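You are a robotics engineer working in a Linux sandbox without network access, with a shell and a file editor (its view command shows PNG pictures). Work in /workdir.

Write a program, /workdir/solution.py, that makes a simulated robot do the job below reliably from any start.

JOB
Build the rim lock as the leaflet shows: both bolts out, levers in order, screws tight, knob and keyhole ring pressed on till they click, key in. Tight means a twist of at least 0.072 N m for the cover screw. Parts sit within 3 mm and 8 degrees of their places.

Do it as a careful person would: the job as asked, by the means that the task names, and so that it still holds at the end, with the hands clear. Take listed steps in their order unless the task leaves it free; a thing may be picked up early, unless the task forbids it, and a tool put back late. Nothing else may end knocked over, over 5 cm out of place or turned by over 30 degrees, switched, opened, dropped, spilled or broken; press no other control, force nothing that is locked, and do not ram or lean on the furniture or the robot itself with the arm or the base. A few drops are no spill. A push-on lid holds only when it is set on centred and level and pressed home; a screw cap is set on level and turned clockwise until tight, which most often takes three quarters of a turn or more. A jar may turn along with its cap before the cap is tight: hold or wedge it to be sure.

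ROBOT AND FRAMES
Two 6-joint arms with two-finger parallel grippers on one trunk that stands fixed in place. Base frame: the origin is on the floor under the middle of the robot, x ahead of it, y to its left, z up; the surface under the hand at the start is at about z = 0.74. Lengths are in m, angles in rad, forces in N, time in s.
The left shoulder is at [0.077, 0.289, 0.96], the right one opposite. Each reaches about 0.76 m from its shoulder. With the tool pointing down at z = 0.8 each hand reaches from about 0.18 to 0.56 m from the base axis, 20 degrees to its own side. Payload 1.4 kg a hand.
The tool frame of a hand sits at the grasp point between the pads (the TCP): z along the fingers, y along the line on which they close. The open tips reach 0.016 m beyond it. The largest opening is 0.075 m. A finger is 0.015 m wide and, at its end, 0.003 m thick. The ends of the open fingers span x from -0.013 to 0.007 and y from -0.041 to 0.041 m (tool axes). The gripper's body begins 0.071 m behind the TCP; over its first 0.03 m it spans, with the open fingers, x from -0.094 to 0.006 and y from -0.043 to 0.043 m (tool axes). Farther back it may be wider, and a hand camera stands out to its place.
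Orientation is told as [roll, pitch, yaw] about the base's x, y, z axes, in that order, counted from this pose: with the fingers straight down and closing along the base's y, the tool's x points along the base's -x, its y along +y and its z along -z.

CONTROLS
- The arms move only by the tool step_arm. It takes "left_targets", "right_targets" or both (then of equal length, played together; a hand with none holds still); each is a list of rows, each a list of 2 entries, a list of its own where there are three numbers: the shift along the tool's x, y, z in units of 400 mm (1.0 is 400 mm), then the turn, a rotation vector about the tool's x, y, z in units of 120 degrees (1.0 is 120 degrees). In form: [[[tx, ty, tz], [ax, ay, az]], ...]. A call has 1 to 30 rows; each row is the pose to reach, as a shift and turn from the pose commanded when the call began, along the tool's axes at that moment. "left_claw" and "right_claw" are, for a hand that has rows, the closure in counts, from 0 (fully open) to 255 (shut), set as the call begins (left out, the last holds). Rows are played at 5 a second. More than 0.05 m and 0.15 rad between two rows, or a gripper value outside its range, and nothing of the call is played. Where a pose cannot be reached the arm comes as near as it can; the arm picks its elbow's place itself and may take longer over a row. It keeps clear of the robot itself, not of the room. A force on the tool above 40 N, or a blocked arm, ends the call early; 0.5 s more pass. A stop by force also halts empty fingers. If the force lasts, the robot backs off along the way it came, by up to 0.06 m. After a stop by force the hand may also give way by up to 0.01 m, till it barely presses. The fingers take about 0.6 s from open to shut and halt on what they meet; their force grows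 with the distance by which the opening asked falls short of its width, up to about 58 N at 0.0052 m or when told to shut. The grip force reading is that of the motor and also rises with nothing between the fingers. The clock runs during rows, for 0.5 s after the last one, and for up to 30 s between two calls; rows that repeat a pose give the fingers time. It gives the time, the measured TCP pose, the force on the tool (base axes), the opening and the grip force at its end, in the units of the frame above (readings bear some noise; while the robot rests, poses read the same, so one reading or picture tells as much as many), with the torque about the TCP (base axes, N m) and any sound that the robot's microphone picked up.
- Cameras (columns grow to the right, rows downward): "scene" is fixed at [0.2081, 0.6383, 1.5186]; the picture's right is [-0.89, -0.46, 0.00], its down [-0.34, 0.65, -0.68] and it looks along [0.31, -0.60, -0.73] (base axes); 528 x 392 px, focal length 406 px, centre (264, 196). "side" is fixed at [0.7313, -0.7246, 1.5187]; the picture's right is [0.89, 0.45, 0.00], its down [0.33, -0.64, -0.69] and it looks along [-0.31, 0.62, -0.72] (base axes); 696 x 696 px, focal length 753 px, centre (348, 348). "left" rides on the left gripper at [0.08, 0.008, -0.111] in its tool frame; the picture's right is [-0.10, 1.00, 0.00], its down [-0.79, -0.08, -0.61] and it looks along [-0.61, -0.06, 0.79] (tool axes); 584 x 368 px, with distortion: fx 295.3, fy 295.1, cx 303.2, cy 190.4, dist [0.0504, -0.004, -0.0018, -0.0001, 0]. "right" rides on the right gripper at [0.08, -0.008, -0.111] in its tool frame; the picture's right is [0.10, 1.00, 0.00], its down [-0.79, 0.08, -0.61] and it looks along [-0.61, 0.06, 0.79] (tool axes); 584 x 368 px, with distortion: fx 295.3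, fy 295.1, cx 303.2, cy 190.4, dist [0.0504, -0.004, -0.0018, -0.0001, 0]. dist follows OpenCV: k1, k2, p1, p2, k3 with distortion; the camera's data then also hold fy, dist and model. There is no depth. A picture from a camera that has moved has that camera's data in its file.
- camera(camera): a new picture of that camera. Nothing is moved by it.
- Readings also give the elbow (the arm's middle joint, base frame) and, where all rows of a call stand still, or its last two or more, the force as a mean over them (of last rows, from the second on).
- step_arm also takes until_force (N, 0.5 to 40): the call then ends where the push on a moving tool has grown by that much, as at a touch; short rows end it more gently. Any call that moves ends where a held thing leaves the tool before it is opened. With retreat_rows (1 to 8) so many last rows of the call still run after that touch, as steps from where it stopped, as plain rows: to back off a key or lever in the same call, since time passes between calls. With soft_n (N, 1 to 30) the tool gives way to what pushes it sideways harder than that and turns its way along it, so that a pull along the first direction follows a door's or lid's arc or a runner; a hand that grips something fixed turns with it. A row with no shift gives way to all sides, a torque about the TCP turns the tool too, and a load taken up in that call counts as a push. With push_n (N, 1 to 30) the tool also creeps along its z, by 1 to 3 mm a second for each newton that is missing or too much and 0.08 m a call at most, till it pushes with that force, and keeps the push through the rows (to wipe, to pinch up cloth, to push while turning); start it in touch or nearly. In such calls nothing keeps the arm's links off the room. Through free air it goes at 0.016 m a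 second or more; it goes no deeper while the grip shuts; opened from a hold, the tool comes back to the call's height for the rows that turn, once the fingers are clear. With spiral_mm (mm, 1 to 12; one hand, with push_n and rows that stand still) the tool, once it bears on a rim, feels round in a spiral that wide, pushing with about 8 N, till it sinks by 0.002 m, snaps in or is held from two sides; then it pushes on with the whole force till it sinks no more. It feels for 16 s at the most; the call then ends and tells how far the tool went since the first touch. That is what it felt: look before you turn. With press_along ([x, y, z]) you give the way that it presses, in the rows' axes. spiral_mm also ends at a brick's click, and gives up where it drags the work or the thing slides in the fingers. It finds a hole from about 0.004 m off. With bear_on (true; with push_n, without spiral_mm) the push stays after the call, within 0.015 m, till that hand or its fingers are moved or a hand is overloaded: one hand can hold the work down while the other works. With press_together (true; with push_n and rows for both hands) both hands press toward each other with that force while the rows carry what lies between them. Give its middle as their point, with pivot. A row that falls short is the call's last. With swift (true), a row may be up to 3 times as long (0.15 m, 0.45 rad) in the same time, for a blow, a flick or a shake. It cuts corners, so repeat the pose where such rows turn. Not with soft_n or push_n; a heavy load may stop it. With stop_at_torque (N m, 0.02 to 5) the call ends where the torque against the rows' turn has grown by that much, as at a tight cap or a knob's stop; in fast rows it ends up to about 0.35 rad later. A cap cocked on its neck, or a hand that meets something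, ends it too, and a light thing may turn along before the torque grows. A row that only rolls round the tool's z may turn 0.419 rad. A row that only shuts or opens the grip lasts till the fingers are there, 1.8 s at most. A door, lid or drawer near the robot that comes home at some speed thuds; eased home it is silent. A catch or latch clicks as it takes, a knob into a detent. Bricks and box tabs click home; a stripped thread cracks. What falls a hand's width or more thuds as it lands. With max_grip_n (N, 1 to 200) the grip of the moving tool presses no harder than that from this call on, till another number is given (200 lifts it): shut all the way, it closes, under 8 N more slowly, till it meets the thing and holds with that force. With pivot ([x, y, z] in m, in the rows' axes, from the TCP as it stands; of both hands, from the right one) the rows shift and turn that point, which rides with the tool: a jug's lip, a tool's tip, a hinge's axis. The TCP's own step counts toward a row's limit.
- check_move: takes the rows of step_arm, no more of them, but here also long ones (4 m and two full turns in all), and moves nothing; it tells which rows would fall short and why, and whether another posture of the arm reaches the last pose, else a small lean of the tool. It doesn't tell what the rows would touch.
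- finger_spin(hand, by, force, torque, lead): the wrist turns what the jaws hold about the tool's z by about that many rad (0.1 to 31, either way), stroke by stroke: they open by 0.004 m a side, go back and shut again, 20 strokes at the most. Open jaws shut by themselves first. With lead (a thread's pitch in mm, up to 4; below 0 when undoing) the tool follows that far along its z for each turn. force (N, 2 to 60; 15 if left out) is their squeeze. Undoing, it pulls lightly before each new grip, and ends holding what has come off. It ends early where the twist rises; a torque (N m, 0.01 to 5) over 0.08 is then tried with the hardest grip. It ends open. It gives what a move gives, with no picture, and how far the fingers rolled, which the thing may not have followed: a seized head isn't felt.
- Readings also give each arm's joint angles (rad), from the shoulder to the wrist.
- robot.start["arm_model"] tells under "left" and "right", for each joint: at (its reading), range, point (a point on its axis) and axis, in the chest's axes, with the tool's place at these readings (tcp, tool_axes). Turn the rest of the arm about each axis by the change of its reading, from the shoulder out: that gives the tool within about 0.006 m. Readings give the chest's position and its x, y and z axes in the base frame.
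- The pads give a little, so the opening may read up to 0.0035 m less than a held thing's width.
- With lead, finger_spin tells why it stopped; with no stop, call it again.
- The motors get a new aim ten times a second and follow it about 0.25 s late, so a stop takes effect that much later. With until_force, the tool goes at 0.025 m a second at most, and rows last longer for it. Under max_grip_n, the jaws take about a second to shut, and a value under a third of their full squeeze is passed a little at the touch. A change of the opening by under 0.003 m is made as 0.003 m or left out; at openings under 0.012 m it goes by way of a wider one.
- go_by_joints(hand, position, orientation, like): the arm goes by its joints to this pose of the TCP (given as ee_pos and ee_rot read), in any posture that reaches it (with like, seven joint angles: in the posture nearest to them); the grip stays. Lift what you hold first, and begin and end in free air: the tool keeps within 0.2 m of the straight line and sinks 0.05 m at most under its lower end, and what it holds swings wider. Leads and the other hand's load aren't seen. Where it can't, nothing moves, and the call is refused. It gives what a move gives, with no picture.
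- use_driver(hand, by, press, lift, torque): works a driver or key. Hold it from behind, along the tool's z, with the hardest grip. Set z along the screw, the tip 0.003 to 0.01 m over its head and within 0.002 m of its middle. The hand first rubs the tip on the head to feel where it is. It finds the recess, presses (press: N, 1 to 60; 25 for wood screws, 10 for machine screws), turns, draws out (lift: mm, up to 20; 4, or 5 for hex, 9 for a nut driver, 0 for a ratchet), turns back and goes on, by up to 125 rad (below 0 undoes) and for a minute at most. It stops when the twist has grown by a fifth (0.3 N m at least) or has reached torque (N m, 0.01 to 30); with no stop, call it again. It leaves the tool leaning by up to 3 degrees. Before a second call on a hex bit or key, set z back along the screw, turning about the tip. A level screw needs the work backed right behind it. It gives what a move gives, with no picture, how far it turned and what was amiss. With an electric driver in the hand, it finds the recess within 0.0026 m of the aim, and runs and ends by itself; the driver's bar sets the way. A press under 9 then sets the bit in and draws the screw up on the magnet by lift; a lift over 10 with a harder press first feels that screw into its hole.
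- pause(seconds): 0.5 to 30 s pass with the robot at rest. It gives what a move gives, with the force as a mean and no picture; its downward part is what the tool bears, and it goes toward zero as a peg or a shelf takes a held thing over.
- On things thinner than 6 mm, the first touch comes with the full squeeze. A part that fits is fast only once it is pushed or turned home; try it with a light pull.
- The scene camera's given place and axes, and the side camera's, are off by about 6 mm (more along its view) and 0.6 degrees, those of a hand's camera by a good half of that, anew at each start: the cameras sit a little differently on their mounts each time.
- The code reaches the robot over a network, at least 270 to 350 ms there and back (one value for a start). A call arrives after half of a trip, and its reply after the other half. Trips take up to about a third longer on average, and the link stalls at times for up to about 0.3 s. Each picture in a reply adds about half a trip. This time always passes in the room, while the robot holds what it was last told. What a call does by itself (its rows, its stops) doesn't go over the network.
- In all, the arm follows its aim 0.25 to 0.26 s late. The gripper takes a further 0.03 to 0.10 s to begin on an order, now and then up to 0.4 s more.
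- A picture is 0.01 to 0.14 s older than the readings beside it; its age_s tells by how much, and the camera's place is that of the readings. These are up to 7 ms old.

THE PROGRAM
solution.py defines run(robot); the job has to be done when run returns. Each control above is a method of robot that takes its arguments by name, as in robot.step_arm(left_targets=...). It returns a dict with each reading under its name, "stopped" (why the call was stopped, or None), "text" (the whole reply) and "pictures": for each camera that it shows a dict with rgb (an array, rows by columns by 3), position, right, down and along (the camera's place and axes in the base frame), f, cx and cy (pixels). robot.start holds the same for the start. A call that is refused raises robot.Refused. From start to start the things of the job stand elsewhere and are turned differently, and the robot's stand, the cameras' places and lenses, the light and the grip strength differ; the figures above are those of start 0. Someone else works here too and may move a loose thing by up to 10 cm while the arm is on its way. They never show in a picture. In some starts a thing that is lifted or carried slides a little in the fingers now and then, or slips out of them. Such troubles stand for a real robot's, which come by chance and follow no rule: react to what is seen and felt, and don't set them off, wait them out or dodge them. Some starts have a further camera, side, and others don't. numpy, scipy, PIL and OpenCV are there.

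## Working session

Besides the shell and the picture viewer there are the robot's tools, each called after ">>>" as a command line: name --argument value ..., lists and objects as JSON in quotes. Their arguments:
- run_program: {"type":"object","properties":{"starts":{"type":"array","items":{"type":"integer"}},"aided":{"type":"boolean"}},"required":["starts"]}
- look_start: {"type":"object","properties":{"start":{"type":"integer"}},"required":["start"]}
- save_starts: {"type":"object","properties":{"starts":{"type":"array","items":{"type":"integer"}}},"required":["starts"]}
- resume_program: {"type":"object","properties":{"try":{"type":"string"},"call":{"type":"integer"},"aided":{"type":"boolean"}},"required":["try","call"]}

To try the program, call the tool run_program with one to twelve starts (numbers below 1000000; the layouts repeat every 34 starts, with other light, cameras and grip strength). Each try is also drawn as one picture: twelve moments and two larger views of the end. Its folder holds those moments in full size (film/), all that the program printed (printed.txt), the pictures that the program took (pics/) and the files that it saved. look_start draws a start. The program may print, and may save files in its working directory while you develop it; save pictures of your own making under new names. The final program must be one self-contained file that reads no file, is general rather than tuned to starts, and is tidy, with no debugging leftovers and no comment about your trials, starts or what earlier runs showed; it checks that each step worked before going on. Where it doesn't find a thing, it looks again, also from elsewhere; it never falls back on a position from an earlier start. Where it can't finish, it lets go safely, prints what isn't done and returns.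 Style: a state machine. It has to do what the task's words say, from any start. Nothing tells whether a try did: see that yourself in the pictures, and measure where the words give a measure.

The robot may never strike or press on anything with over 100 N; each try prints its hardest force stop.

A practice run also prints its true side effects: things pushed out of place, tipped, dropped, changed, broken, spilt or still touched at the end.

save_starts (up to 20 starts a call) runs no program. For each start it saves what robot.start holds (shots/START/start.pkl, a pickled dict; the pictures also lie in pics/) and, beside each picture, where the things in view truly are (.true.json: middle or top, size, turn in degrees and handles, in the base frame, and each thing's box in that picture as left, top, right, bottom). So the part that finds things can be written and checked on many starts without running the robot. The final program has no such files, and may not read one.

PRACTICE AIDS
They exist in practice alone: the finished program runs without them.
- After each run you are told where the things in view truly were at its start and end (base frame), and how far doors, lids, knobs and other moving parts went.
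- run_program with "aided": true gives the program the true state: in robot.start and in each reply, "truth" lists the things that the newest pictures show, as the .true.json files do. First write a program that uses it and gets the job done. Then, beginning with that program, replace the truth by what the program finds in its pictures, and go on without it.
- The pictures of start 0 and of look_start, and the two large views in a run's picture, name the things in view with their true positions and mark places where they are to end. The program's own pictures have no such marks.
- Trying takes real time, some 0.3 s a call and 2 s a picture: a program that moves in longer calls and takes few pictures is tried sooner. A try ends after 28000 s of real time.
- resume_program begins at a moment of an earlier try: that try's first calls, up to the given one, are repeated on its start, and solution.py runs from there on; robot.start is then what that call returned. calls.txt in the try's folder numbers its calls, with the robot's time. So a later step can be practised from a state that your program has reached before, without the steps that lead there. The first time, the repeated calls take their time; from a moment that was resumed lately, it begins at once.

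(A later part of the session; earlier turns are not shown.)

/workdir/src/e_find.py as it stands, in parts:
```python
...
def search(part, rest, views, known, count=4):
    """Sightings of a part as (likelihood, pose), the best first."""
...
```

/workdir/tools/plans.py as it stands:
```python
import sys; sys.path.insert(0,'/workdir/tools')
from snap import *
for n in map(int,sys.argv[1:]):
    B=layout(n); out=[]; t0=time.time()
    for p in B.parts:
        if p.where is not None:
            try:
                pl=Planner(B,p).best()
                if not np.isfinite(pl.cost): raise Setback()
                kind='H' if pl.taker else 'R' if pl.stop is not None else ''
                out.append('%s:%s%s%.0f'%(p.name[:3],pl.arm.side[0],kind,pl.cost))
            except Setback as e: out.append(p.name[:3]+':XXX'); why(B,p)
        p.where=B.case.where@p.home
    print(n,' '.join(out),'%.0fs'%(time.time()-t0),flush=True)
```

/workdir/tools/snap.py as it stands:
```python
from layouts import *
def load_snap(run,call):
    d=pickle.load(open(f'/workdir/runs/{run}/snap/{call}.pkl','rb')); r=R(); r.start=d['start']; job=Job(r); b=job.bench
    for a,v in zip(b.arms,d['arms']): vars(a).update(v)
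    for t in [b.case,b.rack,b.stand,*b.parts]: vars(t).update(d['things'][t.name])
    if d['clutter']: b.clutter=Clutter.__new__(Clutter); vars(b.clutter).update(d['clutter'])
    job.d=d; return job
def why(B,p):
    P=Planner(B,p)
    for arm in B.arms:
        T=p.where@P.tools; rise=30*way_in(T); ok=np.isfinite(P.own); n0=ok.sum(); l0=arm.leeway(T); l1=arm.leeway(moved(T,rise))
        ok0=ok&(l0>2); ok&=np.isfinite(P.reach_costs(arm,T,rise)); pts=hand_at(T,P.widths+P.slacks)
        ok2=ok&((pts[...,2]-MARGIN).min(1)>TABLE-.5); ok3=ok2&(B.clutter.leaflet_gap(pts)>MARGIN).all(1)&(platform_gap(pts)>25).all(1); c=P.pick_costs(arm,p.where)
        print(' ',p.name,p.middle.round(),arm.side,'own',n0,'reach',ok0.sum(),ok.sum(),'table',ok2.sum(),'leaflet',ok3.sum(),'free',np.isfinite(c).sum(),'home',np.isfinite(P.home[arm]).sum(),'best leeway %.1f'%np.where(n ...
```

View /workdir/start0/pics/000_side.png

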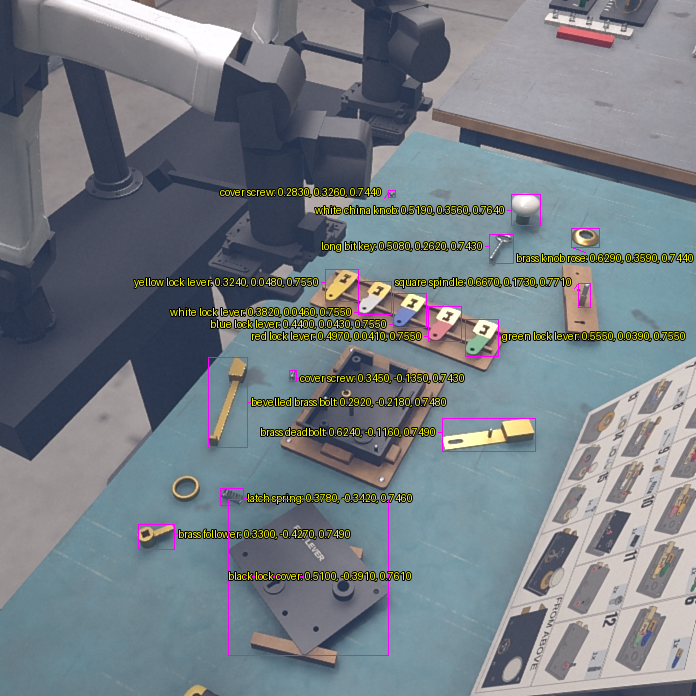

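```bash
cd /workdir && ls runs && cat tools/layouts.py tools/dry.py tools/resurvey.py tools/truth.py && cat runs/033*/log.txt | cut -c1-260 | tail -70
```

```text
003_start0
004_start0
005_start0
006_start0
007_start0
008_start0
009_start0
010_start1
011_start9
012_start0
012_start12
012_start15
012_start22
013_start0
013_start2
013_start3
013_start4
014_start2
015_start4
016_start0
016_start16
016_start19
016_start7
017_start19
018_start19
019_start19
020_start19
021_start19
022_start19
023_start19
024_start19
025_start19
026_start19
027_start19
028_start19
029_start19
030_start19
031_start19
032_start19
033_start19
from offline import *
CASES=pickle.load(open('/workdir/dev/cases.pkl','rb')); CASES[23]=(520,-95,90); CASES[29]=(450,-140,90)
LEAF=pickle.load(open('/workdir/dev/leaflets.pkl','rb'))
def fake_clutter(n):
    c=Clutter.__new__(Clutter); b=LEAF[n].copy(); b[:,:150]&=False; b[:,-150:]&=False; b=ndimage.binary_dilation(b,iterations=3); c.low=np.array([150.,-600.])
    c.to_broad=(ndimage.distance_transform_edt(~b)-ndimage.distance_transform_edt(b))*2; b[:25]=True; c.to_any=ndimage.distance_transform_edt(~b)*2
    return c
def layout(n):
    r=R(); r.start=pickle.load(open(f'/workdir/shots/{n}/start.pkl','rb')); B=Bench([Arm(r,s) for s in('right','left')]); B.clutter=fake_clutter(n)
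    rng=np.random.default_rng(n); T=truth(n); used=[]
    lev=[t for t in T if 'lever' in t['name']]; yaw=lev[0]['yaw']+180
    B.case.where=flat(*CASES[n][:2],TABLE,CASES[n][2])
    for p in B.parts:
        ts=[t for t in T if t['name']==NAMES.get(p.name,p.name.replace(' lever',' lock lever')) and t not in used]
        if not ts: continue
        t=ts[0]; used.append(t); y=t['yaw']+{'follower':90}.get(p.name,180)
        if p.name in('key','first screw','second screw'): y=rng.uniform(0,360)
        W=flat(0,0,TABLE,y)@p.rests[0]; d=np.array(t['centre'])*1000-apply(W,p.shape.centre)
        p.where=shifted(W,d*(1,1,p.name in('cover','spindle')))
    B.rack.where=shifted(B.named['blue lever'].where,-14*Z); B.stand.where=shifted(B.named['spindle'].where,-4*Z)
    return B
def att(T): 
    z=T[:3,2]; return '%2.0f°'%np.degrees(np.arccos(-z[2]))
"""A kinematic stand-in for the robot, to catch coding slips in the moves."""
from snap import *
class Dry:
    def __init__(s,arms): s.arms={a.side:a for a in arms}; s.P={a.side:a.aim.copy() for a in arms}; s.op={a.side:a.opening/1000 for a in arms}; s.trace=[]
    def reply(s):
        r=dict(stopped=None,text='')
        for k,T in s.P.items(): r[k+'_ee_pos']=T[:3,3]/1000; r[k+'_ee_rot']=Rotation.from_matrix(T[:3,:3]@HAND_DOWN).as_euler('xyz'); r[k+'_opening']=s.op[k]
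        return r
    def step_arm(s,**kw):
        for k in s.P:
            if k+'_targets' in kw:
                T0=s.P[k]; assert len(kw[k+'_targets'])<=30
                for t,a in kw[k+'_targets']:
                    T=T0@pose(np.array(t)*400,rot(np.radians(np.array(a)*120))); assert np.linalg.norm((T-s.P[k])[:3,3])<50 and angle_between(T,s.P[k])<8.6; s.P[k]=T; s.trace.append(T)
            if k+'_claw' in kw: s.op[k]=.075*(1-kw[k+'_claw']/255)
        return s.reply()
    def go_by_joints(s,**kw): return s.reply()
def dry(B):
    r=Dry(B.arms)
    for a in B.arms: a.robot=r
    return r
import sys; sys.path.insert(0,'/workdir/tools')
from snap import *
import json
def pictures(run):
    out=[]
    for f in sorted(glob.glob(f'/workdir/runs/{run}/pics/*.json'),key=lambda f:int(os.path.basename(f).split('_')[0])):
        b=os.path.basename(f)[:-5]; k,side=b.split('_')[:2]
        if int(k) and side in('left','right'):
            p=json.load(open(f)); p['file']=f[:-4]+'png'; p['side']=side; p['call']=int(k); out.append(p)
    return out
def resurvey(run,keep=None):
    d=pickle.load(open(f'/workdir/runs/{run}/snap/0.pkl','rb')); r=R(); r.start=d['start']; B=Job(r).bench; P=pictures(run)
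    nominal={a.side:a.mount.copy() for a in B.arms}
    def look(a):
        p=P.pop(0); assert p['side']==a.side; p['rgb']=cv2.imread(p['file'])[:,:,::-1].copy()
        rd=camera_pose(p)@inv(nominal[a.side]); q=a.linkage.joints(rd)[0]; a.play_taken=np.clip(a.play_taken+a.swing-q,-a.PLAY,a.PLAY); a.swing=q
        a.reading=nudged(rd,np.r_[0,0,0,Z*a.play_taken],a.linkage.base)
        v=View(p); v.arm,v.reading,v.shapes=a,a.reading,hand_shapes(75); a.place(v); return v
    for a in B.arms:
        a.look=lambda a=a:look(a); a.travel=a.set_opening=a.park=lambda *x:None
    cal=B.calibrate
    def calibrate(s): B.last=s; cal(s)
    B.calibrate=calibrate
    B.survey(); return B
def save_sightings(run):
    B=resurvey(run); T=[B.case,B.rack,B.stand,*B.parts]
    pickle.dump(([(a.mount,a.errors) for a in B.arms],{t.name:t.where for t in T},[(B.arms.index(s.view.arm),s.view.reading,s.thing.name,s.seen,s.weight) for s in B.last]),open(f'/workdir/runs/{run}/sight.pkl','wb'))
def load_sightings(run):
    d=pickle.load(open(f'/workdir/runs/{run}/snap/0.pkl','rb')); r=R(); r.start=d['start']; B=Job(r).bench; A,W,SS=pickle.load(open(f'/workdir/runs/{run}/sight.pkl','rb'))
    T={t.name:t for t in [B.case,B.rack,B.stand,*B.parts]}
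    for a,(m,e) in zip(B.arms,A): a.mount,a.errors=m,np.r_[e,np.zeros(len(Arm.ERROR_DOUBT)-len(e))]
    for k,w in W.items(): T[k].where=w
    S=[]
    for i,rd,k,seen,w in SS:
        s=Sighting.__new__(Sighting); s.view=R(); s.view.arm,s.view.reading=B.arms[i],rd; s.thing,s.seen,s.weight=T[k],seen,w; S.append(s)
    return B,S
if __name__=='__main__':
    for run in sys.argv[1:]: t=time.time(); save_sightings(run); print(run,time.time()-t,flush=True)
import json,glob,sys,os
def truth(n):
    T={}
    for f in sorted(glob.glob(f'/workdir/shots/{n}/pics/*.true.json')):
        for t in json.load(open(f))['things']:
            k=(t['name'],tuple(t.get('centre',t.get('top',[]))))
            T.setdefault(k,dict(t,cams=[]))['cams'].append(os.path.basename(f).split('_')[1].split('.')[0])
    return list(T.values())
if __name__=='__main__':
    for n in sys.argv[1:]:
        print('start',n)
        for t in sorted(truth(n),key=lambda t:t['name']):
            print('  ',{k:v for k,v in t.items() if k!='box'})
1169 2354.0     travel right 9.1 s [0.2 -0.8 0.7][0.1 -0.2 -0.1] droop 
1171 2355.3    track v[0] COVER score 0.52 moved [2.6 0.3 -0.7][-0.4 -0.0 0.2]
1171 2355.3    track v[0] KNOB score 0.51 moved [-0.1 0.1 3.4][0.1 -0.1 0.0]
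1172 2358.1       hop [2.4 -0.6 -14.6] went [2.1 0.6 -14.7] 
1172 2358.1     settled in 1 [-0.5 -0.4 -0.5][0.1 0.0 0.1]
1173 2359.7       lower 11.5 went [1.4 0.0 -11.2] strain [-1.2 -0.6 -1.1] tip above table 67.5
1173 2359.7     landed in 2 [0.8 -0.4 0.3][0.0 0.0 0.1]
1174 2361.5     opening right 0.0 -> 47.6 tool went [-0.5 0.1 -0.1]
1174 2361.5 NOTE start F [-0.6 1.1 1.7] tau [-0.47  0.56  0.24 -0.1  -0.16  0.01] dq [-0.2 0.8 3.8 -3.1 -2.3 -0.5] open 47.6
1175 2364.1 NOTE 6 F [-0.9 0.0 8.3] tau [-0.06  2.85  1.41 -0.34  0.27  0.04] dq [-0.2 35.7 20.6 -9.4 14.1 -3.8] open 47.6
1175 2364.1    went [-0.2 0.0 -0.8][-0.0 0.1 0.2] aim [-11.1 0.2 -17.2][0.2 2.9 -0.0]
1176 2366.8 NOTE 12 F [0.0 0.2 15.7] tau [-0.1   5.64  3.28 -0.23  0.57 -0.01] dq [-3.6 68.7 39.4 -16.5 36.3 0.3] open 47.6
1176 2366.8    went [-0.4 0.4 -1.6][-0.3 0.2 0.2] aim [-22.9 0.1 -33.6][0.5 5.7 -0.1]
1177 2369.2    <step_arm {}> heard: snap {}
1177 2369.2 NOTE 18 F [1.1 1.4 22.2] tau [-0.49  8.11  5.04 -0.07  0.68 -0.05] dq [-6.0 99.0 57.4 -23.6 56.6 3.6] open 47.6
1177 2369.2    went [-1.4 0.5 -3.6][-0.6 0.4 0.2] aim [-35.6 -0.1 -49.3][0.7 8.6 -0.2]
1178 2371.6 NOTE 24 F [0.7 2.6 27.6] tau [-0.93 10.02  6.04 -0.22  0.73  0.02] dq [-6.3 123.9 74.6 -35.7 76.1 2.9] open 47.6
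1178 2371.6    went [-4.2 -0.6 -7.7][-1.0 1.3 0.3] aim [-49.0 -0.6 -64.2][0.9 11.5 -0.3]
1179 2374.0 NOTE 30 F [-1.6 2.0 33.9] tau [-0.83 11.95  6.46 -0.89  1.01  0.14] dq [-8.1 155.2 92.3 -42.4 96.7 2.7] open 47.6
1179 2374.0    went [-4.8 -0.7 -9.4][-1.3 1.6 0.4] aim [-63.0 -1.2 -78.3][1.1 14.3 -0.5]
1180 2375.9    <step_arm {}> stopped in row 6 (right hand): the force on the tool passed its limit at 42 N (the readings are from after the stop); the commanded pose is now the measured one {}
1180 2375.9 NOTE 35 F [0.8 0.2 1.9] tau [-0.02  0.78  0.67  0.15  0.13 -0.02] dq [0.0 0.0 0.0 0.0 0.0 0.0] open 47.6
1180 2375.9    went [-0.9 0.2 -1.5][-1.8 0.3 0.8] aim [-75.3 -1.8 -89.4][1.3 16.7 -0.7]
1180 2375.9 time: 2375.9
left_ee_pos: [0.2237, 0.3975, 0.9589]
left_ee_rot: [0.006, 0.04, 0.333]
left_wrist_force: [0.6, 0.5, 0.8]
left_ft_torque: [-0.01, 0.03, -0.05]
left_opening: 0.0168
left_finger_force: 0.0
left_joint angles: [-0.49, -0.106, 0.0, 2.019, 1.269, 1.583, -0.157]
left_elbow: [0.0529, 0.2959, 1.222]
right_ee_pos: [0.4338, -0.2439, 0.8201]
right_ee_rot: [0.028, 0.042, 1.592]
right_wrist_force: [0.8, 0.2, 1.9]
right_ft_torque: [-0.03, 0.0, -0.01]
right_opening: 0.0476
right_finger_force: 55.2
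right_joint angles: [0.278, 0.613, 0.0, 1.682, 0.885, 1.604, -1.312]
right_elbow: [0.2249, -0.253, 1.176]
right joints allow a turn about the tool's z of: [3.491, -0.698]
chest position: [-0.0, 0.0001, 0.9601]
chest axes: [[1.0, 0.0, 0.0], [0.0, 1.0, 0.0], [0.0, 0.0, 1.0]]
stops so far: 2, the hardest at 42 N
stopped in row 6 (right hand): the force on the tool passed its limit at 42 N (the readings are from after the stop); the commanded pose is now the measured one
1181 2377.1 NOTE relaxed F [-0.5 0.6 4.1] tau [-0.24  1.38  0.69 -0.19  0.02  0.04] dq [-3.8 -5.4 6.0 -5.5 2.3 -0.7] open 47.6
1181 2377.1    went [-0.6 0.4 -1.5][-0.3 0.3 0.2]
1182 2379.5 NOTE -6 F [-0.4 0.9 -2.1] tau [-0.37 -0.77 -0.49 -0.   -0.24  0.01] dq [1.2 -33.2 -12.3 -0.1 -19.9 -2.5] open 47.6
1182 2379.5    went [0.1 -0.5 1.3][0.1 0.0 -0.0]
1183 2381.5 NOTE -10 F [-0.3 1.4 -2.1] tau [-0.51 -0.82 -0.51 -0.04 -0.37  0.04] dq [1.8 -33.9 -19.4 -10.5 -30.8 1.4] open 47.6
1183 2381.5    went [1.0 -0.4 11.0][0.2 -0.7 -0.3]
1185 2385.6     opening right 56.8 -> 56.6 tool went [-2.7 0.0 -5.1]
1187 2388.7    <step_arm {'max_grip_n': 200, 'right_claw': 112}> stopped in row 3 (right hand): the held thing left the tool; the commanded pose is now the measured one {}
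1187 2388.7 Traceback (most recent call last):
  File "solution.py", line 2197, in run
    state = job.step(state) if hasattr(job, 'step') else state()
                                                         ~~~~~^^
  File "solution.py", line 2222, in probe
    part = b.named[name]; home = b.case.where @ part.home; arm.set_opening(width + 10)
                                                           ~~~~~~~~~~~~~~~^^^^^^^^^^^^
  File "solution.py", line 2157, in set_opening
    t = self.tool; _so(self, width, *a); say('    opening %s %.1f -> %.1f' % (self.side, width, self.opening), 'tool went', f1((self.tool - t)[:3, 3]))
                   ~~~^^^^^^^^^^^^^^^^^
  File "solution.py", line 1075, in set_opening
    self.play([self.aim] * (4 if force > 8 else 8), max_grip_n=force, **{f"{self.side}_claw": claw})
    ~~~~~~~~~^^^^^^^^^^^^^^^^^^^^^^^^^^^^^^^^^^^^^^^^^^^^^^^^^^^^^^^^^^^^^^^^^^^^^^^^^^^^^^^^^^^^^^^
  File "solution.py", line 966, in play
    raise Setback(self.reply["stopped"] or f"the {self.side} hand fell short of a pose")
<run_path>.Setback: stopped in row 3 (right hand): the held thing left the tool; the commanded pose is now the measured one
```

```bash
cd /workdir && grep -h "heard" runs/*/log.txt | sed 's/^ *[0-9]* *[0-9.]* *//' | cut -c1-200 | sort | uniq -c | sort -rn | head -20; echo; grep -h "finger_spin" runs/*/log.txt | cut -c1-420 | tail -12; echo; grep -h "stopped in" runs/*/log.txt | sed 's/^.*stopped in row [0-9]* //' | cut -c1-110 | sed 's/[0-9.]\+/N/g' | sort | uniq -c | sort -rn | head; grep -n "^ *[0-9]* *[0-9.]* ==" runs/028_start19/log.txt | cut -c1-100 | head -40
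```

```text
      1 <step_arm {}> heard: snap {}

 543  948.0    <finger_spin {'hand': 'right', 'by': 31, 'force': 15, 'torque': 0.12, 'lead': 0.8}> fingers rolled: 0.0 | strokes: 0 | stopped: the jaws are shut, and hold nothing {}
 558  964.3    <finger_spin {'hand': 'right', 'by': 31, 'force': 15, 'torque': 0.12, 'lead': 0.8}> fingers rolled: 0.0 | strokes: 0 | stopped: the jaws are shut, and hold nothing {}
 576  983.9    <finger_spin {'hand': 'right', 'by': 31, 'force': 15, 'torque': 0.12, 'lead': 0.8}> fingers rolled: 0.0 | strokes: 0 | stopped: the jaws are shut, and hold nothing {}
 590  999.4    <finger_spin {'hand': 'right', 'by': 31, 'force': 15, 'torque': 0.12, 'lead': 0.8}> fingers rolled: 0.0 | strokes: 0 | stopped: the jaws are shut, and hold nothing {}
 606 1016.9    <finger_spin {'hand': 'right', 'by': 31, 'force': 15, 'torque': 0.12, 'lead': 0.8}> fingers rolled: 0.0 | strokes: 0 | stopped: the jaws are shut, and hold nothing {}
 541 1018.4    <finger_spin {'hand': 'right', 'by': 20, 'force': 15, 'torque': 0.078, 'lead': 0.01}> fingers rolled: 3.787 | strokes: 4 {}
 554 1114.3    <finger_spin {'hand': 'right', 'by': 20, 'force': 15, 'torque': 0.078, 'lead': 0.01}> fingers rolled: 5.236 | strokes: 4 {}
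 567 1201.3    <finger_spin {'hand': 'right', 'by': 20, 'force': 15, 'torque': 0.078, 'lead': 0.01}> fingers rolled: 3.84 | strokes: 5 {}
 578 1281.6    <finger_spin {'hand': 'right', 'by': 20, 'force': 15, 'torque': 0.078, 'lead': 0.01}> fingers rolled: 1.745 | strokes: 2 | stopped: the grip shut on nothing {}
 641 1235.4    <finger_spin {'hand': 'right', 'by': 6, 'force': 15, 'torque': 0.078, 'lead': 0.01}> fingers rolled: 0.279 | strokes: 2 | stopped: the twist at the wrist rose to the torque asked for {}
 790 1615.8    <finger_spin {'hand': 'right', 'by': 2.0, 'force': 20, 'torque': 0.11, 'lead': 0.8}> fingers rolled: 2.007 | strokes: 2 {}
 827 1721.6    <finger_spin {'hand': 'right', 'by': 2.0, 'force': 20, 'torque': 0.11, 'lead': 0.8}> fingers rolled: 0.314 | strokes: 2 | stopped: the twist at the wrist rose to the torque asked for {}

      6 (left hand): it sank and bears again, or is held from two sides; the commanded pose is now the measured one
      2 (right hand): the held thing left the tool; the commanded pose is now the measured one {}
      2 (right hand): the held thing left the tool; the commanded pose is now the measured one
      2 (right hand): the force on the tool passed its limit at N N (the readings are from after the stop); the comma
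      2 (left hand): the force on the tool passed its limit at N N (the readings are from after the stop); the comman
      1 (left hand): the held thing left the tool; the commanded pose is now the measured one {}
      1 (left hand): the held thing left the tool; the commanded pose is now the measured one
1: 647    0.0 == next_part first screw (real 1 s, cpu 3 s)
2: 647    0.0 == examine second screw (real 1 s, cpu 3 s)
6: 652 1260.4 == choose second screw (real 16 s, cpu 3 s)
8: 652 1260.4 == pick second screw (real 17 s, cpu 4 s)
28: 673 1295.6 == fit second screw (real 55 s, cpu 5 s)
41: 683 1316.7 == screw_down second screw (real 85 s, cpu 6 s)
121: 828 1722.8 == next_part second screw (real 1319 s, cpu 8 s)
122: 828 1722.8 == examine spindle (real 1319 s, cpu 8 s)
123: 828 1722.8 == choose spindle (real 1319 s, cpu 8 s)
125: 828 1722.8 == pick spindle (real 1319 s, cpu 8 s)
142: 848 1756.0 == fit spindle (real 1353 s, cpu 9 s)
183: 885 1820.8 == check spindle (real 1530 s, cpu 10 s)
186: 887 1822.1 == next_part spindle (real 1532 s, cpu 10 s)
187: 887 1822.1 == examine rose (real 1532 s, cpu 10 s)
188: 887 1822.1 == choose rose (real 1532 s, cpu 10 s)
190: 887 1822.1 == pick rose (real 1533 s, cpu 11 s)
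206: 905 1855.0 == fit rose (real 1564 s, cpu 12 s)
```

```bash
cd /workdir && export OMP_NUM_THREADS=1 && timeout 560 python3 tools/plans.py $(seq 0 33) 2>&1 | cut -c1-220
```

```text
0 dea:r2 red:r2 yel:r1 gre:l4 blu:r2 whi:r1 lat:r3 fol:r1 spr:r1 cov:r1 fir:l4 sec:l5 spi:l3 ros:l5 kno:l3 key:lH7 6s
1 dea:l2 red:l3 yel:r2 gre:lR9 blu:l3 whi:r2 lat:r5 fol:r1 spr:r2 cov:r1 fir:rR9 sec:lR7 spi:l2 ros:r2 kno:l3 key:lH7 7s
2 dea:rR4 red:l2 yel:r1 gre:l4 blu:l2 whi:r2 lat:r2 fol:r1 spr:r2 cov:r1 fir:l3 sec:lR7 spi:l2 ros:l4 kno:l2 key:lH7 6s
3 dea:r1 red:r2 yel:r1 gre:l4 blu:r2 whi:r1 lat:r3 fol:r1 spr:r1 cov:r1 fir:lR6 sec:l3 spi:r2 ros:r2 kno:l3 key:rH9 6s
4 dea:r4 red:l1 yel:r1 gre:l2 blu:l2 whi:r1 lat:l3 fol:r2 spr:r2 cov:r2 fir:l4 sec:r3 spi:l1 ros:l3 kno:l1 key:lH7 6s
5 dea:r1 red:l3 yel:r2 gre:lR9 blu:l2 whi:r2 lat:r3 fol:r1 spr:r2 cov:r3 fir:l4 sec:l5 spi:l2 ros:l5 kno:l3 key:rH10 6s
6 dea:r1 red:l4 yel:r1 gre:rR9 blu:r2 whi:r1 lat:r2 fol:r1 spr:r1 cov:r2 fir:lR6 sec:lR11 spi:r2 ros:lR6 kno:r2 key:rH8 7s
7 dea:l2 red:r2 yel:r1 gre:l4 blu:r2 whi:r1 lat:r3 fol:r1 spr:r1 cov:r2 fir:r2 sec:l3 spi:l2 ros:l4 kno:l3 key:rH9 5s
8 dea:l1 red:l1 yel:l2 gre:lR8 blu:l2 whi:l2 lat:r5 fol:r1 spr:l2 cov:r3 fir:l3 sec:l3 spi:l1 ros:l2 kno:l2 key:lH7 6s
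9 dea:r4 red:l2 yel:r2 gre:lR9 blu:l3 whi:r2 lat:r3 fol:r1 cov:r1 fir:rR7 sec:l3 spi:l2 ros:r2 key:r1 kno:l3 key:lH7 6s
10 dea:l2 red:l2 yel:r2 gre:lR9 blu:l3 whi:r2 lat:r2 fol:r4 spr:r3 cov:r2 fir:l3 sec:lR10 spi:l2 ros:l4 kno:l2 key:lH7 5s
11 dea:r1 red:l3 yel:r1 gre:lR9 blu:r3 whi:r2 lat:r3 fol:r1 spr:r1 cov:r1 fir:lR7 sec:r3 spi:r2 ros:l5 kno:r1 key:rH10 6s
12 dea:r1 red:r4 yel:r1 gre:rR9 blu:r2 whi:r1 lat:r3 fol:r1 spr:r2 cov:r1 fir:r3 sec:l4 spi:lR5 ros:r3 kno:lR4 key:lH7 5s
13 dea:l1 red:l3 yel:l2 gre:lR9 blu:l2 whi:l2 lat:rR6 fol:r2 spr:l2 cov:r4 fir:lR7 sec:l3 spi:l1 ros:l2 kno:l2 key:lH8 6s
14 dea:lR4 red:l1 yel:l2 gre:l2 blu:l2 whi:l2 lat:r3 fol:r3 spr:r2 cov:r1 fir:lR7 sec:l3 spi:l1 ros:l3 kno:l1 key:rH8 6s
15 dea:r1 red:l2 yel:r1 gre:l3 blu:l2 whi:r2 lat:r3 fol:r1 spr:r1 cov:r1 fir:l5 sec:rR7 spi:l2 ros:l3 kno:l2 key:lH7 6s
16 dea:l2 red:l1 yel:l1 gre:l3 blu:l1 whi:l1 lat:l3 fol:r1 spr:l2 cov:r1 fir:l6 sec:l3 spi:l1 ros:l3 kno:l1 key:lH7 6s
17 dea:lR5 red:r2 yel:r1 gre:l3 blu:r1 whi:r1 lat:r2 fol:r1 spr:r5 cov:r1 fir:l4 sec:l3 spi:r2 ros:l4 kno:r1 key:lH6 5s
  spring [ 609. -161.  746.] right own 6168 reach 882 813 table 94 leaflet 94 free 0 home 1056 best leeway 41.8
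  spring [ 609. -161.  746.] left own 6168 reach 263 259 table 0 leaflet 0 free 0 home 0 best leeway 20.8
18 dea:r1 red:r2 yel:r1 gre:rR9 blu:r2 whi:r1 lat:r3 fol:r1 spr:XXX cov:r1 fir:r2 sec:lR11 spi:r4 ros:r5 kno:lR4 key:lH8 7s
19 dea:r1 red:r1 yel:r1 gre:r2 blu:r1 whi:r1 lat:r3 fol:r1 spr:r1 cov:r1 fir:r2 sec:l3 spi:r2 ros:r2 kno:l4 key:lH7 4s
20 dea:r2 red:l1 yel:l1 gre:l2 blu:l1 whi:l1 lat:lR6 fol:r3 spr:l2 cov:r1 fir:lR6 sec:l3 spi:l1 ros:l4 kno:l1 key:lH11 6s
  knob [749.  62. 764.] right own 7008 reach 0 0 table 0 leaflet 0 free 0 home 816 best leeway -57.3
  knob [749.  62. 764.] left own 7008 reach 60 60 table 0 leaflet 0 free 0 home 144 best leeway 14.8
21 dea:r1 red:r1 yel:r1 gre:r2 blu:r1 whi:r1 lat:r3 fol:r0 spr:r1 cov:r2 fir:l5 spi:r2 ros:r4 key:r1 kno:XXX key:lH8 7s
22 dea:l1 red:l3 yel:r2 gre:lR9 blu:l2 whi:l2 lat:r3 fol:r1 spr:r2 cov:r1 fir:l3 sec:l2 spi:l2 ros:l3 kno:l3 key:lH7 4s
  rose [770. 309. 744.] right own 2448 reach 0 0 table 0 leaflet 0 free 0 home 720 best leeway -57.3
  rose [770. 309. 744.] left own 2448 reach 36 36 table 0 leaflet 0 free 0 home 144 best leeway 19.6
23 dea:r2 red:l4 yel:r2 gre:l4 blu:r3 whi:r2 lat:r4 fol:r1 spr:r2 cov:r1 fir:lR7 sec:lR7 spi:l3 ros:XXX kno:l3 key:lH7 7s
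24 dea:r1 red:r1 yel:r1 gre:l2 blu:r1 whi:r1 lat:r2 fol:r1 spr:r1 cov:r2 fir:l3 sec:lR6 spi:l1 ros:r2 kno:l1 key:lH7 6s
25 dea:l1 red:l1 yel:l2 gre:l3 blu:l2 whi:l2 lat:l4 fol:r1 spr:r2 cov:r1 fir:l3 sec:lR6 spi:l1 ros:l3 kno:l1 key:lH7 5s
26 dea:rR5 red:r2 yel:r1 gre:rR9 blu:r2 whi:r1 lat:r3 fol:r1 spr:r1 cov:r1 fir:l5 sec:r5 spi:r4 ros:r2 kno:r2 key:lH7 7s
27 dea:r2 red:l2 yel:r1 gre:l3 blu:l2 whi:r2 lat:r5 fol:r1 spr:r2 cov:r4 fir:lR7 sec:r3 spi:l2 ros:l4 kno:l3 key:lH7 5s
  first screw [644. -32. 744.] right own 10608 reach 441 420 table 25 leaflet 25 free 0 home 216 best leeway 29.8
  first screw [644. -32. 744.] left own 10608 reach 1070 962 table 0 leaflet 0 free 0 home 48 best leeway 28.6
  rose [786. 159. 744.] right own 2448 reach 0 0 table 0 leaflet 0 free 0 home 720 best leeway -57.3
  rose [786. 159. 744.] left own 2448 reach 11 11 table 0 leaflet 0 free 0 home 192 best leeway 10.7
28 dea:l2 red:lR9 yel:r2 gre:lR10 blu:l3 whi:r3 lat:r3 fol:r1 spr:r4 cov:r2 fir:XXX sec:l5 spi:l3 ros:XXX kno:l3 key:lH7 9s
29 dea:r2 red:l3 yel:l3 gre:lR8 blu:l3 whi:l3 lat:r5 fol:l3 spr:r1 cov:r4 fir:lR8 sec:l3 spi:l3 ros:l5 kno:r1 key:lH7 7s
  rose [757. 223. 744.] right own 2448 reach 0 0 table 0 leaflet 0 free 0 home 720 best leeway -57.3
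  rose [757. 223. 744.] left own 2448 reach 46 43 table 0 leaflet 0 free 0 home 192 best leeway 21.5
30 dea:r1 red:l4 yel:r2 gre:lR9 blu:l3 whi:r2 lat:r5 fol:r1 spr:r2 cov:r1 fir:lR6 sec:l3 spi:l3 ros:XXX kno:l3 key:lH7 6s
31 dea:l2 red:l1 yel:l1 gre:l2 blu:l1 whi:l1 lat:r2 fol:r1 spr:l1 cov:r3 fir:l4 sec:l2 spi:l1 ros:l2 kno:l1 key:lH10 5s
32 dea:l1 red:l1 yel:l1 gre:l1 blu:l1 whi:l1 lat:lR5 fol:r1 cov:r1 fir:l3 sec:l4 spi:l1 ros:l2 key:r1 kno:l1 key:rH7 7s
33 dea:lR5 red:l2 yel:r1 gre:l4 blu:l2 whi:r2 lat:r2 fol:r1 spr:r2 cov:r1 fir:r3 sec:r3 spi:l2 ros:l3 kno:l2 key:lH7 5s
```

```bash
cd /workdir && cat > tools/scores.py <<'EOF'
import sys,re,glob,collections
S=collections.defaultdict(list)
for pat in sys.argv[1:]:
  for f in sorted(glob.glob(f'/workdir/runs/{pat}*/log.txt')):
    st=None;k=0
    for l in open(f):
        m=re.search(r'== (\w+) (.*) \(real',l)
        if m: st=m[1]; k=0; continue
        m=re.search(r'track v\[[\d, ]+\] (\w+) score ([\d.]+)',l)
        if m:
            k+=1; S[(m[1],st+(str(min(k,4)) if st=='pick' else ''))].append(float(m[2]))
for (sh,st),v in sorted(S.items()):
    v=sorted(v); print(sh,st,len(v),' '.join('%.2f'%x for x in (v if len(v)<9 else v[:5]+[v[len(v)//2],v[-1]])))
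EOF
python3 tools/scores.py 02[2-9] 03; grep -A60 "== screw_down second" runs/028_start19/log.txt | cut -c1-170 | head -90
```

```text
COVER check 7 0.39 0.46 0.47 0.49 0.59 0.64 0.69
COVER fit 18 0.45 0.46 0.50 0.52 0.53 0.57 0.63
COVER probe 1 0.52
COVER screw_down 19 0.38 0.40 0.41 0.43 0.44 0.52 0.60
KEY check 1 0.22
KEY examine 1 0.45
KEY fit 2 0.39 0.40
KEY hand_over 4 0.28 0.30 0.31 0.36
KEY pick1 1 0.57
KEY pick2 1 0.47
KEY pick3 1 0.41
KEY pick4 1 0.36
KNOB check 1 0.50
KNOB fit 2 0.50 0.50
KNOB pick1 1 0.48
KNOB pick2 1 0.46
KNOB pick3 1 0.47
KNOB pick4 1 0.55
KNOB probe 1 0.51
RING check 1 0.69
RING fit 4 0.45 0.45 0.47 0.49
RING pick1 1 0.61
RING pick2 1 0.61
RING pick3 1 0.51
RING pick4 1 0.61
ROSE check 1 0.64
ROSE fit 4 0.59 0.60 0.62 0.62
ROSE pick1 3 0.68 0.68 0.69
ROSE pick2 3 0.70 0.70 0.72
ROSE pick3 2 0.65 0.66
ROSE pick4 2 0.69 0.70
SCREW check 2 0.16 0.26
SCREW examine 3 0.27 0.29 0.31
SCREW fit 4 0.46 0.55 0.61 0.61
SCREW pick1 3 0.29 0.29 0.30
SCREW pick2 3 0.28 0.29 0.32
SCREW pick3 2 0.30 0.30
SCREW pick4 2 0.31 0.40
SCREW screw_down 19 0.32 0.38 0.39 0.40 0.42 0.43 0.52
SPINDLE check 1 0.36
SPINDLE fit 2 0.40 0.43
SPINDLE pick1 1 0.48
SPINDLE pick2 1 0.48
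SPINDLE pick3 1 0.43
SPINDLE pick4 1 0.48
 683 1316.7 == screw_down second screw (real 85 s, cpu 6 s)
 684 1323.2     travel left 6.5 s [1.0 -0.1 0.4][0.2 -0.1 -0.1] droop 
 685 1324.9     opening right 19.0 -> 18.5 tool went [-0.6 -0.1 0.4]
 687 1335.5     travel right 10.6 s [1.3 -0.7 0.2][0.2 -0.2 -0.3] droop 
 689 1336.8    track v[7] COVER score 0.59 moved [2.2 1.4 -0.3][0.0 -0.6 0.1]
 689 1336.8    track v[7] SCREW score 0.32 moved [-0.3 -0.1 -0.6][0.1 -1.1 0.0]
 690 1339.5       hop [1.5 0.1 -6.4] went [1.4 1.4 -4.6] 
 690 1339.5     settled in 1 [0.5 -0.2 0.5][0.2 -0.1 0.1]
 691 1341.1       lower 10.5 went [0.0 -0.1 -10.3] strain [-1.0 -1.0 -2.3] tip above table 33.7
 691 1341.1     landed in 2 [0.5 -0.3 0.1][0.2 -0.1 -0.0]
 692 1343.1     opening right 6.5 -> 7.8 tool went [-0.5 -0.1 -0.8]
 695 1353.0     opening right 19.0 -> 18.8 tool went [-0.2 -0.3 -0.1]
 698 1359.4     opening right 6.5 -> 8.1 tool went [0.2 0.0 -0.3]
 701 1369.6     opening right 19.0 -> 19.0 tool went [0.0 0.0 0.0]
 704 1376.0     opening right 6.5 -> 7.8 tool went [-0.2 -0.0 -0.6]
 707 1385.7     opening right 19.0 -> 18.8 tool went [0.1 0.3 0.1]
 710 1392.1     opening right 6.5 -> 8.1 tool went [-0.0 0.1 -0.3]
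 713 1401.8     opening right 19.0 -> 19.3 tool went [-0.0 -0.0 0.2]
 716 1408.2     opening right 6.5 -> 7.8 tool went [0.3 0.3 0.1]
 719 1417.9     opening right 19.0 -> 18.8 tool went [-0.4 -0.0 0.3]
 722 1424.3     opening right 6.5 -> 8.1 tool went [0.3 0.3 0.2]
 725 1434.0     opening right 19.0 -> 19.3 tool went [-0.7 -0.3 0.3]
 728 1440.4     opening right 6.5 -> 7.6 tool went [-0.5 -0.6 -0.0]
 731 1450.3     opening right 19.0 -> 19.6 tool went [0.7 0.1 0.3]
 734 1456.9     opening right 6.5 -> 7.8 tool went [-0.4 -0.5 -1.3]
 737 1466.6     opening right 19.0 -> 18.8 tool went [0.8 0.2 1.0]
 741 1474.1     opening right 19.0 -> 18.8 tool went [-0.3 0.1 0.5]
 742 1475.9     travel right 1.8 s [0.3 0.3 1.1][0.0 -0.2 0.1] droop 
 744 1477.2    track v[8] COVER score 0.59 moved [2.3 0.9 -0.1][0.0 -0.4 0.2]
 744 1477.2    track v[8] SCREW score 0.43 moved [0.3 -0.2 -1.1][0.7 1.1 0.0]
 745 1479.8       hop [-0.3 -1.7 -5.3] went [-0.9 -0.7 -4.3] 
 745 1479.8     settled in 1 [-0.6 0.2 0.7][0.1 -0.2 0.1]
 746 1481.5       lower 10.7 went [0.4 -0.4 -10.8] strain [-0.2 -1.0 -2.3] tip above table 33.8
 746 1481.5     landed in 2 [-0.2 -0.2 -0.1][-0.0 -0.1 0.1]
 747 1483.3     opening right 6.5 -> 8.1 tool went [0.3 0.2 -0.8]
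 750 1493.1     opening right 19.0 -> 19.6 tool went [1.2 -0.1 1.0]
 753 1499.4     opening right 6.5 -> 7.6 tool went [0.0 -0.4 -0.2]
 756 1510.2     opening right 19.0 -> 19.3 tool went [0.3 -0.8 -0.5]
 759 1516.9     opening right 6.5 -> 7.6 tool went [0.1 -0.0 -0.5]
 762 1530.2     opening right 19.0 -> 19.3 tool went [-0.5 -0.6 -0.0]
 765 1536.8     opening right 6.5 -> 7.6 tool went [0.3 0.6 -0.4]
 768 1550.4     opening right 19.0 -> 19.6 tool went [-0.2 -0.1 0.0]
 771 1557.1     opening right 6.5 -> 7.6 tool went [-0.8 -0.7 -0.3]
 774 1570.8     opening right 19.0 -> 19.6 tool went [0.2 0.1 -0.4]
 777 1577.4     opening right 6.5 -> 7.6 tool went [0.6 0.7 -0.4]
 780 1590.5     opening right 19.0 -> 19.6 tool went [-0.8 -0.8 0.2]
 784 1597.9     opening right 19.0 -> 19.6 tool went [0.1 0.1 -0.2]
 785 1599.8     travel right 1.9 s [-0.1 0.3 1.5][0.2 -0.3 0.1] droop 
 787 1601.1    track v[9] COVER score 0.60 moved [1.9 1.0 -0.2][0.0 -0.4 0.1]
 787 1601.1    track v[9] SCREW score 0.42 moved [0.3 -0.1 -1.3][0.7 1.3 0.0]
 788 1603.8       hop [-0.9 -1.0 -5.7] went [-0.2 -0.2 -5.9] 
 788 1603.8     settled in 1 [0.1 -0.1 -0.2][-0.1 0.1 0.0]
 789 1605.4       lower 9.8 went [-1.1 -1.0 -10.3] strain [0.6 -0.1 -0.9] tip above table 33.2
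 789 1605.4     landed in 2 [-1.0 -1.1 -0.6][-0.2 0.2 -0.0]
 790 1615.8    <finger_spin {'hand': 'right', 'by': 2.0, 'force': 20, 'torque': 0.11, 'lead': 0.8}> fingers rolled: 2.007 | strokes: 2 {}
 792 1622.9       hop [-0.9 -1.6 -8.6] went [1.7 0.8 -2.7] 
 793 1625.0       hop [-0.4 1.4 0.9] went [0.1 0.7 0.7] 
 794 1627.2       hop [-0.5 0.8 0.2] went [-1.9 1.4 -1.2] 
 795 1629.3       hop [1.2 -0.5 1.3] went [1.9 0.3 3.0] 
 795 1629.3     settled in 4 [0.6 0.9 1.6][0.2 -0.1 0.2]
 796 1630.9       lower 11.6 went [-0.8 -0.4 -13.4] strain [0.2 -0.0 0.9] tip above table 32.0
```

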